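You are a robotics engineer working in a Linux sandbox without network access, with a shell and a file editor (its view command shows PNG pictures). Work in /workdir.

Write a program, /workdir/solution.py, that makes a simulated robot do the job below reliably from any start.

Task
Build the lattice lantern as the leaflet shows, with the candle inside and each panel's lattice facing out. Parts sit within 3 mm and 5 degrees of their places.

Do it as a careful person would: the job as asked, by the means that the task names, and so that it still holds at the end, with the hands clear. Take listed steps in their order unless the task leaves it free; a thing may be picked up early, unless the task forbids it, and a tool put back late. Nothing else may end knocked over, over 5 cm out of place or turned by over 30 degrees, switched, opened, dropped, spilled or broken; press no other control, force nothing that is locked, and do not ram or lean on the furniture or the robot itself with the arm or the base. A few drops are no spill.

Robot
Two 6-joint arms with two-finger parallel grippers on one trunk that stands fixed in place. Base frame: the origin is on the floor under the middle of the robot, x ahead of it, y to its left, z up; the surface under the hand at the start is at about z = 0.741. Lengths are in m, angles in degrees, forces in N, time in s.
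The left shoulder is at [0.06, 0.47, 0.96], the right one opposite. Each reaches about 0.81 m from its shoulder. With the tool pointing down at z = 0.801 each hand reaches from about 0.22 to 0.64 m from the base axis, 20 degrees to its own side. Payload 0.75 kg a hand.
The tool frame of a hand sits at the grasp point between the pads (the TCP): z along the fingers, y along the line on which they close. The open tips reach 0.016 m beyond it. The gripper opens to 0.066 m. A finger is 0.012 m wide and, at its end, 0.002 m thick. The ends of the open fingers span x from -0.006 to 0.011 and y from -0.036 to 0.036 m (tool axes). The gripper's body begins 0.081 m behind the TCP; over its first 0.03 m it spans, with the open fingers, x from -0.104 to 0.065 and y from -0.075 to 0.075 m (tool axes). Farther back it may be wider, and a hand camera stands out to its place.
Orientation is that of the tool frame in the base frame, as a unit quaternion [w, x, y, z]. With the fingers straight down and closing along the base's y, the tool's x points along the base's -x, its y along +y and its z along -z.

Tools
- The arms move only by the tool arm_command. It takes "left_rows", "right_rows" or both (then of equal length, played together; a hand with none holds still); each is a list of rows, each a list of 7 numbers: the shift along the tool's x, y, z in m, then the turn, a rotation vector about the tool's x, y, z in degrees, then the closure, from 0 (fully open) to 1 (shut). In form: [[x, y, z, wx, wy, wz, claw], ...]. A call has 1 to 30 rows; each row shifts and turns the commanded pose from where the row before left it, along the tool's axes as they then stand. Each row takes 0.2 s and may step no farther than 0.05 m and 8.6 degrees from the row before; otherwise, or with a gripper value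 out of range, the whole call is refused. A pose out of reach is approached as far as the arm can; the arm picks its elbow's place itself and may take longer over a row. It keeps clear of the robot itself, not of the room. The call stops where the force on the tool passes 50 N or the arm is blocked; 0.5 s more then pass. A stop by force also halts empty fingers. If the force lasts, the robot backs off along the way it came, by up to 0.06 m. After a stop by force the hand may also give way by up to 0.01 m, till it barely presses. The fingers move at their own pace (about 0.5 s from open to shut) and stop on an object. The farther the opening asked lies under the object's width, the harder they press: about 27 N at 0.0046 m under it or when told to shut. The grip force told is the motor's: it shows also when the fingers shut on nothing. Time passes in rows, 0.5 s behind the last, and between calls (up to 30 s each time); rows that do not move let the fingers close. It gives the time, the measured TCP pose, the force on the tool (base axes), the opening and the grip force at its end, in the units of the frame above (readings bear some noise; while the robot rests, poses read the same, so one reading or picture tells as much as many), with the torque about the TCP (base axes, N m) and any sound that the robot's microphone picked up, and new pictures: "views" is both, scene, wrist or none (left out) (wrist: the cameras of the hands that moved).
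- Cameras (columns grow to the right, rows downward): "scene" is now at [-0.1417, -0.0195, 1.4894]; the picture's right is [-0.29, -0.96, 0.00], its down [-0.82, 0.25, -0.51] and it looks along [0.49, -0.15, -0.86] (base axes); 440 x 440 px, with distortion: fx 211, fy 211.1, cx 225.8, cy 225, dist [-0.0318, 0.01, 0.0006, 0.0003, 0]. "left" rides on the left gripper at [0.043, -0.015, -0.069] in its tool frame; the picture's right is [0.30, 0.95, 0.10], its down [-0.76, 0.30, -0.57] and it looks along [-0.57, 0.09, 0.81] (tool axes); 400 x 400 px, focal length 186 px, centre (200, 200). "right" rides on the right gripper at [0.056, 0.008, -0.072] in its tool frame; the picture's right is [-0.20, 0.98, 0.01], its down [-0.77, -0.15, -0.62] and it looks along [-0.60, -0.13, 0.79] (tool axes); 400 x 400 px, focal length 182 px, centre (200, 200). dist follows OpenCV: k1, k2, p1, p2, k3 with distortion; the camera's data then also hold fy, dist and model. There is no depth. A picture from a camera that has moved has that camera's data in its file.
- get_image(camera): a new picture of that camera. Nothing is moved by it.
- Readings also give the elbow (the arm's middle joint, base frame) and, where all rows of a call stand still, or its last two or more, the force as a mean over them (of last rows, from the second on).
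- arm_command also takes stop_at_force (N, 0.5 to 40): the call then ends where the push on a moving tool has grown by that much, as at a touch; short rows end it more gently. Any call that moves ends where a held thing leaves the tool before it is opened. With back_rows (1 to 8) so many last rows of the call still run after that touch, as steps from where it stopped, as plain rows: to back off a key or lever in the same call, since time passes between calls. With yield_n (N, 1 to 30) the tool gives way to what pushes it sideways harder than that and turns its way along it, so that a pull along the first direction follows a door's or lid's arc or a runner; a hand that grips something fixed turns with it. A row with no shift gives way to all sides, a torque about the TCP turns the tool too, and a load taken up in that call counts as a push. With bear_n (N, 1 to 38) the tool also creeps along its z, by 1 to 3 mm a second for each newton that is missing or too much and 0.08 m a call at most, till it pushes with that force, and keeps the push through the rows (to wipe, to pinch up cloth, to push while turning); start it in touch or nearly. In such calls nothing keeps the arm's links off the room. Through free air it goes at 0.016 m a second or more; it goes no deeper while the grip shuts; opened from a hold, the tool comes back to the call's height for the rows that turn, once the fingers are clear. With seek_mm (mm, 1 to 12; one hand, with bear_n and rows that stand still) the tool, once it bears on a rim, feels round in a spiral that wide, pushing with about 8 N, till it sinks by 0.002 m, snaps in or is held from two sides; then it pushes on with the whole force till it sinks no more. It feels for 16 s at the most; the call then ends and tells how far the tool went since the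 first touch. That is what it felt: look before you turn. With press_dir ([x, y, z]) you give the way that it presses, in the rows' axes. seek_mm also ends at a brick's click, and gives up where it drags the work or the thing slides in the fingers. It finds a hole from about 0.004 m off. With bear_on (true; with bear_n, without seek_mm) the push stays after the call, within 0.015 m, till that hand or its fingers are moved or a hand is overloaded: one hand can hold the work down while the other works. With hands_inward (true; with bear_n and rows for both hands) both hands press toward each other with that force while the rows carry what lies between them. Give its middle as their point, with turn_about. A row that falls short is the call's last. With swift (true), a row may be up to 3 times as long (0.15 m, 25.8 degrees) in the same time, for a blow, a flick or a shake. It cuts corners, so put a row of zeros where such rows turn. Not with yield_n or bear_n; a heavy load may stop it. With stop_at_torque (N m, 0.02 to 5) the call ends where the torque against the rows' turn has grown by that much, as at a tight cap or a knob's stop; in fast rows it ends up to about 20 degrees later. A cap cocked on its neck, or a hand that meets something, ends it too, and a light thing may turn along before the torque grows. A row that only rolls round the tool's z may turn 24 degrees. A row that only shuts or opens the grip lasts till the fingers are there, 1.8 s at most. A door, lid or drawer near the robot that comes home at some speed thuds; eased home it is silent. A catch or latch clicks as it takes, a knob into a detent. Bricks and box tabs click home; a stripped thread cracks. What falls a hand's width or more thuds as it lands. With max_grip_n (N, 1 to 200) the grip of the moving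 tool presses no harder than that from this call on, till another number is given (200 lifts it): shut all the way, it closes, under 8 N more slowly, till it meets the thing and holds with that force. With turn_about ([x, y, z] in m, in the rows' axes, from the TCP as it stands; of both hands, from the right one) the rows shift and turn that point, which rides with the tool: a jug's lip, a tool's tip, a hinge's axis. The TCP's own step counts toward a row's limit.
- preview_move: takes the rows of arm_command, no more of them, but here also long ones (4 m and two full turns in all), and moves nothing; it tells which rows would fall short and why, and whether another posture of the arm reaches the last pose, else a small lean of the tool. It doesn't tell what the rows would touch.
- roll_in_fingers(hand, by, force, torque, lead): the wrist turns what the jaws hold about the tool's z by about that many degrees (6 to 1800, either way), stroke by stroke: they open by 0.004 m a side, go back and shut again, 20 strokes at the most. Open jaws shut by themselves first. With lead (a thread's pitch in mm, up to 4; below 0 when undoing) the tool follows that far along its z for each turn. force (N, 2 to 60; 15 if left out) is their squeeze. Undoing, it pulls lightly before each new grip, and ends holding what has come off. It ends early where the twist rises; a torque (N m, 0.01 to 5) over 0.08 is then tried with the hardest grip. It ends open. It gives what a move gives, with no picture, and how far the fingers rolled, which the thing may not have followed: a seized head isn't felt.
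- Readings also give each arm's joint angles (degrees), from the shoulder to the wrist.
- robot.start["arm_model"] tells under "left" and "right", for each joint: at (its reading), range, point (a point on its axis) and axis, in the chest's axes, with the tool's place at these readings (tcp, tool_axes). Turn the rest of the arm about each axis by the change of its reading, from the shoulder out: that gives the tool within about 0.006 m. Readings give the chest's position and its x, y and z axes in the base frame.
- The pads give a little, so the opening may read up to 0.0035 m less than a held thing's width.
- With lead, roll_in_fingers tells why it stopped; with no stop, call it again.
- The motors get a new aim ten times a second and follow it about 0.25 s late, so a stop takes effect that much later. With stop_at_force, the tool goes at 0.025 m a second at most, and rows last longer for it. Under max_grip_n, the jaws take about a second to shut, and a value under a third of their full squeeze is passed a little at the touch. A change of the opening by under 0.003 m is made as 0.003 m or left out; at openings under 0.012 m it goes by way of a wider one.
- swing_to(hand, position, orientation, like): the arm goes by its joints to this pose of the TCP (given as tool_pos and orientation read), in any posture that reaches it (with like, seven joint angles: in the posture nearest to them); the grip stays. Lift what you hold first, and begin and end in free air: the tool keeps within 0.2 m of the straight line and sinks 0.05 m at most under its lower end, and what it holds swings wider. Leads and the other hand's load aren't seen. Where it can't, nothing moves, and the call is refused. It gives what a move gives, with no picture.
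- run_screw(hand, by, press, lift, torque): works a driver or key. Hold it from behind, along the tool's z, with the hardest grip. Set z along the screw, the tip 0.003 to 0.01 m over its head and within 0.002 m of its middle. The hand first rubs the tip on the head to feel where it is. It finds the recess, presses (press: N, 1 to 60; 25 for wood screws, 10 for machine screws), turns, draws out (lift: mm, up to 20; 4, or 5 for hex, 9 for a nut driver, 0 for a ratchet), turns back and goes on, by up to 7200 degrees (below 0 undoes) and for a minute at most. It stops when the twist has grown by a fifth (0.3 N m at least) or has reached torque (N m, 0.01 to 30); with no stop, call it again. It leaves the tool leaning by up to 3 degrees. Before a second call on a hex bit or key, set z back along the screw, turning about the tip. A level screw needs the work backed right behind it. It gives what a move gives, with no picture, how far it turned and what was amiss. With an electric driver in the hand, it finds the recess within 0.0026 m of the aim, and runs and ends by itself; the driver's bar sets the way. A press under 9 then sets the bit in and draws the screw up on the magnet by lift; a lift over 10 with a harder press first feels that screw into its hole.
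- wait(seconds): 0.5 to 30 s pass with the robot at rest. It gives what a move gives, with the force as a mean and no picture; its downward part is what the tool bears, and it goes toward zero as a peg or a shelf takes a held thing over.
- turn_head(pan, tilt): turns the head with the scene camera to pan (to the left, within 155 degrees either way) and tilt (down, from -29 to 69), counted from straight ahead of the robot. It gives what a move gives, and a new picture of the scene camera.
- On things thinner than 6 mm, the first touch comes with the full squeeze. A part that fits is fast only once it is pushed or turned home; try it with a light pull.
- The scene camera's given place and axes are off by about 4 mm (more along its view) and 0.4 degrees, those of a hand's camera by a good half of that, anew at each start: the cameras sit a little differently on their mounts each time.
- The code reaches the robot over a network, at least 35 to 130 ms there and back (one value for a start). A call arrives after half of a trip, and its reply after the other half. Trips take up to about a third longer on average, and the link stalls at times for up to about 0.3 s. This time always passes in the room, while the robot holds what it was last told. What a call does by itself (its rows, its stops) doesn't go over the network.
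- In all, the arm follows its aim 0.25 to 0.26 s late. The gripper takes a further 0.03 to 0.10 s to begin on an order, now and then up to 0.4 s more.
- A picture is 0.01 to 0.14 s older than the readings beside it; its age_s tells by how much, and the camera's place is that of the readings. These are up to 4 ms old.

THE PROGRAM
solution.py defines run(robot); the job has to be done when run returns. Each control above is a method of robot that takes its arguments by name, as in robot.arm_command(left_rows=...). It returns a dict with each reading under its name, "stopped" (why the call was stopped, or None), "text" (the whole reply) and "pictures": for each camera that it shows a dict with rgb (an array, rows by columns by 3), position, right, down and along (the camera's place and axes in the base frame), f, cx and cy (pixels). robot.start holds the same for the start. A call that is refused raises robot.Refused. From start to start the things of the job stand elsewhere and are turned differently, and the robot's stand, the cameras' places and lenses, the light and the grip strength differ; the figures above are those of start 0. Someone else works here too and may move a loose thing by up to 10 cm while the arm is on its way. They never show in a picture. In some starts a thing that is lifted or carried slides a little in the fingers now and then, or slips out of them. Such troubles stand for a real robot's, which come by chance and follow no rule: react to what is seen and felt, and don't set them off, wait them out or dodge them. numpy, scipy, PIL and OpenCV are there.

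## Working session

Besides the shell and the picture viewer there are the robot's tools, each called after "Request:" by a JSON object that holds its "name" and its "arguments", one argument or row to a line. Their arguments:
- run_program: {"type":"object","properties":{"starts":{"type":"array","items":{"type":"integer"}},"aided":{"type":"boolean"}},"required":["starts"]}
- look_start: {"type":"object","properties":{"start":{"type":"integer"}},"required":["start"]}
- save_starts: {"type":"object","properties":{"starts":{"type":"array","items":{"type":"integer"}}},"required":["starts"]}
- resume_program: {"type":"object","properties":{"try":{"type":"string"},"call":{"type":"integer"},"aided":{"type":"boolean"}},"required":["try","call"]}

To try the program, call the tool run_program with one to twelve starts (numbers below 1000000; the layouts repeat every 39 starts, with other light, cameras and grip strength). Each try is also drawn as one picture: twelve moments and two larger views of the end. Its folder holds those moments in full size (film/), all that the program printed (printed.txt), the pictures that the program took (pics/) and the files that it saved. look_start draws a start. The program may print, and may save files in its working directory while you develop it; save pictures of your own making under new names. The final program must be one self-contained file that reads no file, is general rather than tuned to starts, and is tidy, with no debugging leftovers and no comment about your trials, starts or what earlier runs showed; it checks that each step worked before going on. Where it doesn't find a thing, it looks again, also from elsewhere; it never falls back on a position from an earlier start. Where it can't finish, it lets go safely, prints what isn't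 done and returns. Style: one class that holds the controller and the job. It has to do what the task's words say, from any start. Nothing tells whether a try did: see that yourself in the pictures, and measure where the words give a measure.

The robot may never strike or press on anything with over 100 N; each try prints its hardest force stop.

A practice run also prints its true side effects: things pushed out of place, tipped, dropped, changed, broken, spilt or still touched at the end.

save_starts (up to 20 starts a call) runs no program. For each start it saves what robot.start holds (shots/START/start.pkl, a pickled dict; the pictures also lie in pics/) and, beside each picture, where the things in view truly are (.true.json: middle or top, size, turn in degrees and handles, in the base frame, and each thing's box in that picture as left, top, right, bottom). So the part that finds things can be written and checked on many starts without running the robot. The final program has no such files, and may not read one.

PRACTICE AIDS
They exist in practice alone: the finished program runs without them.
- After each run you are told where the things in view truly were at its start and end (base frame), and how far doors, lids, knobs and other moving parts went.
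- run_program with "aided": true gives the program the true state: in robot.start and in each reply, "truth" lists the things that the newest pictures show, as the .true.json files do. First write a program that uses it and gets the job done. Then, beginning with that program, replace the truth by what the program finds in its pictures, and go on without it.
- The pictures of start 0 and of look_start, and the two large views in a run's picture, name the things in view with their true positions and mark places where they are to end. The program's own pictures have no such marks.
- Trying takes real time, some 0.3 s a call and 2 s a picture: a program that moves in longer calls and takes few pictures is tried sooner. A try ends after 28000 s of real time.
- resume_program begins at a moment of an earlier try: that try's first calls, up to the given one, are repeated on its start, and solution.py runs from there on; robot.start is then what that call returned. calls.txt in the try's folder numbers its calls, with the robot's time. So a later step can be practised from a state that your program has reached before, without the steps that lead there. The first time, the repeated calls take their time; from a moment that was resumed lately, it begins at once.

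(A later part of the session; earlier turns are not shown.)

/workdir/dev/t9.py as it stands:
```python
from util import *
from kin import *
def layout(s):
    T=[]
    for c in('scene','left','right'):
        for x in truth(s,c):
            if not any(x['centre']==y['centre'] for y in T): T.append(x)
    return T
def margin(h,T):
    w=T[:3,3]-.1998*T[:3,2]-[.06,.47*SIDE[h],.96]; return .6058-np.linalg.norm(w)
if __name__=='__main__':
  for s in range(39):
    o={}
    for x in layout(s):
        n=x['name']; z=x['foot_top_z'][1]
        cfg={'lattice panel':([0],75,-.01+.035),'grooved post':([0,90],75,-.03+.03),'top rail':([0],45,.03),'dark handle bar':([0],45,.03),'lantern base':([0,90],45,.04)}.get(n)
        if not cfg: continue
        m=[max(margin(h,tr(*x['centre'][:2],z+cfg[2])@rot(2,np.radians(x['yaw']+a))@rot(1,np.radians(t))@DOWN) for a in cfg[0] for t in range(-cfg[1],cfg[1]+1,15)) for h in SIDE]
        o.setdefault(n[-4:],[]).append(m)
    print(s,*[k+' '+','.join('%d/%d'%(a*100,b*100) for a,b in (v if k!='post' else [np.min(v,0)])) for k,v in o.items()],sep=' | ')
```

View /workdir/start0/pics/000_scene.png

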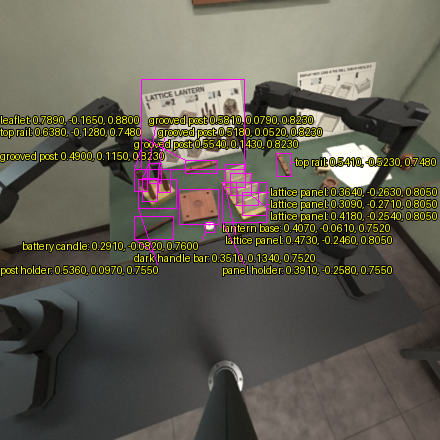

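```bash
cd /workdir; ls runs/010_start3 | head -20; grep -v '      [gG]' runs/010_start3/log.txt | cut -c1-140 | sed -n 1,110p; cat dev/u4.py dev/util.py
```

```text
calls.pkl
calls.txt
film
film.png
lantern_used.txt
log.txt
pics
printed.txt
solution.py
st
3   detect base 1 scene 0.27 [429.9 -10.1]
3   detect rack 1 scene 0.18 [ 434.9 -216.6]
3   detect holder 1 scene 0.16 [446.5 270. ]
3   detect candle 1 scene 0.39 [479.  138.7]
3   detect rail 1 scene 0.27 [314.4 322.1]
3   detect rail 2 scene 0.20 [626.2 311.4]
3   detect handle 1 scene 0.11 [ 219.5 -262.7]
14    missed left handle 1:1
26    missed right panel 4:1
28    missed right handle 1:1
30    missed right handle 1:2
39    missed right handle 1:3
41    missed right handle 1:4
45 === step candle t=118 cpu=8 s=0.9998 z=0.7425
49   refit candle 1 0.63 [-0.2  0.2  0.   0.   0.   1.4]
49  pick candle 1 left tilt 12 [ 0.   0.  12.6]
60   closed True w=35.6 [ 0.6 -1.4  0.3  0.3  0.1 -0.2]
61  insert candle 1 left [ 0.  0. 17.]
65   refit candle 1 0.61 [ 0.8 -0.4 -0.3 -0.3  0.2 -1.1]
72   refit candle 1 0.65 [-0.3 -0.2  0.8 -0.2  0.7 -0.7]
90   refit candle 1 0.68 [-0.5 -1.  -0.4 -0.7 -0.8 -0.8]
91  placed candle 1 [-0.5 -0.9 -0.5 -0.4 -0.3 -0.8]
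91 === step post t=201 cpu=10 s=0.9994 z=0.7422
96   refit holder 1 0.63 [-0.2 -0.   0.   0.   0.   0.1]
96   refit post 1 0.41 [-0.2 -0.3 -0.2 -0.3  0.3 77.9]
96   refit post 2 0.43 [ 0.2  0.1 -0.3 -0.1 -0.  81.6]
96   refit post 3 0.42 [  0.4   0.6  -0.4   0.1  -0.1 102.8]
96   refit post 4 0.38 [  0.3   0.6   0.2   0.3  -0.3 -76.7]
98   refit post 1 0.45 [ 0.1 -0.  -0.  -0.1 -0.  -0.2]
98   refit post 2 0.46 [-0.3 -0.1  0.  -0.1  0.  -0.3]
98   refit post 3 0.50 [  0.   -0.2  -0.1  -0.1  -0.1 -90.7]
98   refit post 4 0.41 [-0.1  0.1 -0.1  0.   0.2  0.9]
100   refit post 1 0.45 [-0.  -0.1 -0.   0.  -0.  -0.3]
100   refit post 2 0.46 [-0.1  0.  -0.1  0.   0.1 -0.2]
100   refit post 3 0.47 [-0.2 -0.   0.1 -0.   0.1  0.5]
100   refit post 4 0.41 [-0.1 -0.  -0.   0.   0.  -0. ]
103   refit post 2 0.45 [ 0.1  0.2  0.1 -0.  -0.   1.2]
103   refit post 3 0.44 [ 0.2  0.4 -0.1 -0.1 -0.   1.4]
105   refit post 3 0.43 [-0.1 -0.2  0.  -0.1  0.1 -0. ]
105  pick post 1 left tilt 36 [  0.    0.  109.5]
116   closed True w=19.0 [-0.8  1.   0.7  0.2  0.1 -0.1]
117  insert post 1 left [-52. -52.  10.]
122   refit post 1 0.43 [ 1.6 -2.2  1.1 -1.  -0.6  0.9]
129   refit post 1 0.44 [-0.5  0.5  0.1 -0.2  0.1  0.3]
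145   refit post 1 0.45 [-0.3  0.1 -0.5  0.1  0.1 -0.2]
147  placed post 1 [-0.3 -0.  -0.4  0.1  0.1 -0.2]
147 === step post t=316 cpu=20 s=0.9992 z=0.7423
153   refit holder 1 0.61 [-0.6 -0.3  0.   0.   0.   0.2]
153  pick post 3 left tilt 12 [  0.   0. 108.]
162   closed True w=19.2 [-0.1 -0.  -0.3 -0.  -0.   0.2]
163  insert post 3 left [ 52. -52.  10.]
168    missed right post 2:1
169   refit post 3 0.43 [ 0.1  0.8  0.8  0.1 -0.2  0.6]
175    missed right post 2:2
176   refit post 3 0.43 [-0.2 -0.  -0.4  0.1  0.1 -0.1]
193    missed right post 2:3
194    missed left holder 1:1
194   refit post 3 0.45 [-0.3 -0.4 -0.3 -0.1  0.  -0.4]
196  placed post 3 [-0.6 -0.2 -0.3 -0.   0.2 -1. ]
196 === step post t=419 cpu=22 s=0.9993 z=0.7421
202   refit holder 1 0.59 [ 3.3 -0.2  0.   0.   0.   4.1]
202  pick post 2 left tilt 12 [  0.   0. 108.]
213   closed True w=19.0 [ 1.  -0.6 -0.5  0.3  0.1 -0.1]
214  insert post 2 left [52. 52. 10.]
220   refit post 2 0.42 [0.7 1.2 0.7 0.9 0.4 0.4]
225    missed right post 2:1
226   refit post 2 0.40 [ 1.1 -1.4  0.1  0.   0.1  1. ]
250    missed right post 2:1
251   refit post 2 0.40 [-2.2 -1.7  1.3 -0.3  2.   1.9]
275    missed right post 2:1
276   refit post 2 0.40 [-2.6 -1.2  0.5 -0.1  2.   1. ]
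296    missed right post 2:1
297   refit post 2 0.46 [-0.5 -0.   0.5  0.2 -0.1  1.2]
300  placed post 2 [-0.3 -0.1  0.4  0.  -0.1  0.4]
300 === step post t=637 cpu=27 s=0.9994 z=0.7420
305   refit holder 1 0.66 [ 0.4  1.7  0.   0.   0.  -0.5]
305  pick post 4 left tilt 24 [  0.    0.  108.9]
308    missed left post 4:1
308 PRINT post 4 is not where it was
308 === step post t=0 cpu=28 s=0.9994 z=0.7420
313   refit holder 1 0.69 [-0.5  0.   0.   0.   0.  -0.1]
313  pick post 4 left tilt 24 [  0.    0.  108.9]
322   closed True w=19.2 [-0.5 -1.   1.2  0.1  0.1  0.3]
323  insert post 4 left [-52.  52.  10.]
328   refit post 4 0.46 [ 0.2 -0.   1.1  0.  -0.3  1.2]
335   refit post 4 0.46 [ 0.2  0.2 -0.9  0.4 -0.1  0.5]
361   refit post 4 0.43 [-0.2  8.2  0.9  4.6  0.1  1.7]
377   refit post 4 0.44 [ 0.3 -0.6 -0.3 -0.1 -0.2  1.5]
378  placed post 4 [-0.1  0.  -0.2  0.3 -0.   0.8]
378 === step panel t=778 cpu=31 s=0.9995 z=0.7419
383    missed right handle 1:5
383   refit rack 1 0.54 [-0.1  0.   0.   0.   0.  -0.1]
383   refit panel 1 0.50 [ 0.  -0.1  0.1 -0.2 -0.1 -0.2]
383   refit panel 2 0.50 [ 0.1  0.4  0.1  0.3 -0.  -0.1]
383   refit panel 3 0.47 [ 0.7  0.5  0.4  0.4  0.  -0. ]
383   refit panel 4 0.55 [ 0.   0.1 -0.1  0.1  0.1  0. ]
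385   refit panel 1 0.51 [ 0.8 -0.2 -0.   0.1 -0.3  0.1]
385   refit panel 2 0.50 [-0.3  0.2  0.2  0.1  0.1 -0.2]
385   refit panel 3 0.47 [ 0.1 -0.3  0.1 -0.1  0.   0. ]
385   refit panel 4 0.55 [-0.3 -0.6 -0.2 -0.3 -0.1  0. ]
388    missed right handle 1:6
388   refit panel 1 0.53 [-0.1  0.  -0.  -0.   0.   0. ]
388   refit panel 2 0.49 [-0.3 -0.  -0.  -0.   0.1  0.1]
388   refit panel 3 0.46 [-0.1 -0.1 -0.  -0.   0.  -0. ]
388   refit panel 4 0.55 [ 0.2 -0.2 -0.1 -0.  -0.1 -0.2]
390   refit panel 1 0.53 [ 0.2 -0.1  0.  -0.1 -0.   0.1]
390   refit panel 3 0.47 [-0.   0.2  0.1  0.   0.  -0.2]
390   refit panel 4 0.54 [ 0.2 -0.2  0.2 -0.4 -0.1  0.4]
392   refit panel 3 0.46 [ 0.1  0.4 -0.4  0.3  0.1 -0.1]
392   refit panel 4 0.53 [-0.   0.2  0.   0.2  0.1 -0.1]
import os; os.environ['OMP_NUM_THREADS']='1'
import sys,time
from util import load,save,grid
from t9 import layout
from lantern import *
cv2.setNumThreads(1)
NAME={'base':'lantern base','rack':'panel holder','holder':'post holder','candle':'battery candle','rail':'top rail','handle':'dark handle bar','post':'grooved post','panel':'lattice panel'}
SYM={'base':90,'rack':180,'holder':90,'candle':1,'rail':180,'handle':180,'post':90,'panel':180}
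def err(b,p,T):
    m=b.middle(p); x=min([x for x in T if x['name']==NAME[p.kind]] or T,key=lambda x:length(m[:2]-x['centre'][:2])); P=b.pose(p); k=SYM[p.kind]
    return (m-x['centre'])*1000,(np.degrees(np.arctan2(P[1,0],P[0,0]))-x['yaw']+k/2)%k-k/2
if __name__=='__main__':
  good={}
  for s in range(int(sys.argv[1]),39,2):
    st=load(s); b=LanternBuilder(Record(start=st)); b.list_parts(); pic=develop(st['pictures']['scene']); pic.camera=b.head; t=time.time(); out=[]
    for p in b.parts:
        if not p.parent:
            sc,p.local,g=b.detect(pic,p)
            if p.kind=='base': b.scale*=1+g; b.covariance[1,1]=.02**2; good.setdefault('s',[]).append([0,100*(b.scale-[x for x in layout(s) if x['name']=='panel holder'][0]['size'][1]/.22)])
            e,a=err(b,p,layout(s))
            if length(e[:2])>28 or abs(a)>7: out.append('%s %.2f %2.0f %3.0f'%(p.kind[:4],sc,length(e[:2]),a))
            else: good.setdefault(p.kind,[]).append([sc,*e[:2],a])
    if out: print('%2d'%s,*out)
  for k,v in good.items(): print(k,np.sort(np.array(v)[:,0])[[0,1,2,9]].round(2),np.mean(v,0)[1:].round(1),np.std(v,0)[1:].round(1))
import numpy as np, cv2, json, pickle, glob
from PIL import Image
def load(s): return pickle.load(open(f'/workdir/shots/{s}/start.pkl','rb'))
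def truth(s,c='scene'): return json.load(open(f'/workdir/shots/{s}/pics/000_{c}.true.json'))['things']
def up(a,k): return cv2.resize(a,None,fx=k,fy=k,interpolation=cv2.INTER_CUBIC)
def save(n,a): Image.fromarray(a).save(f'/workdir/v/{n}.png')
def grid(ims,n):
    ims=list(ims)
    while len(ims)%n: ims.append(np.zeros_like(ims[0]))
    return np.vstack([np.hstack(ims[i:i+n]) for i in range(0,len(ims),n)])
```

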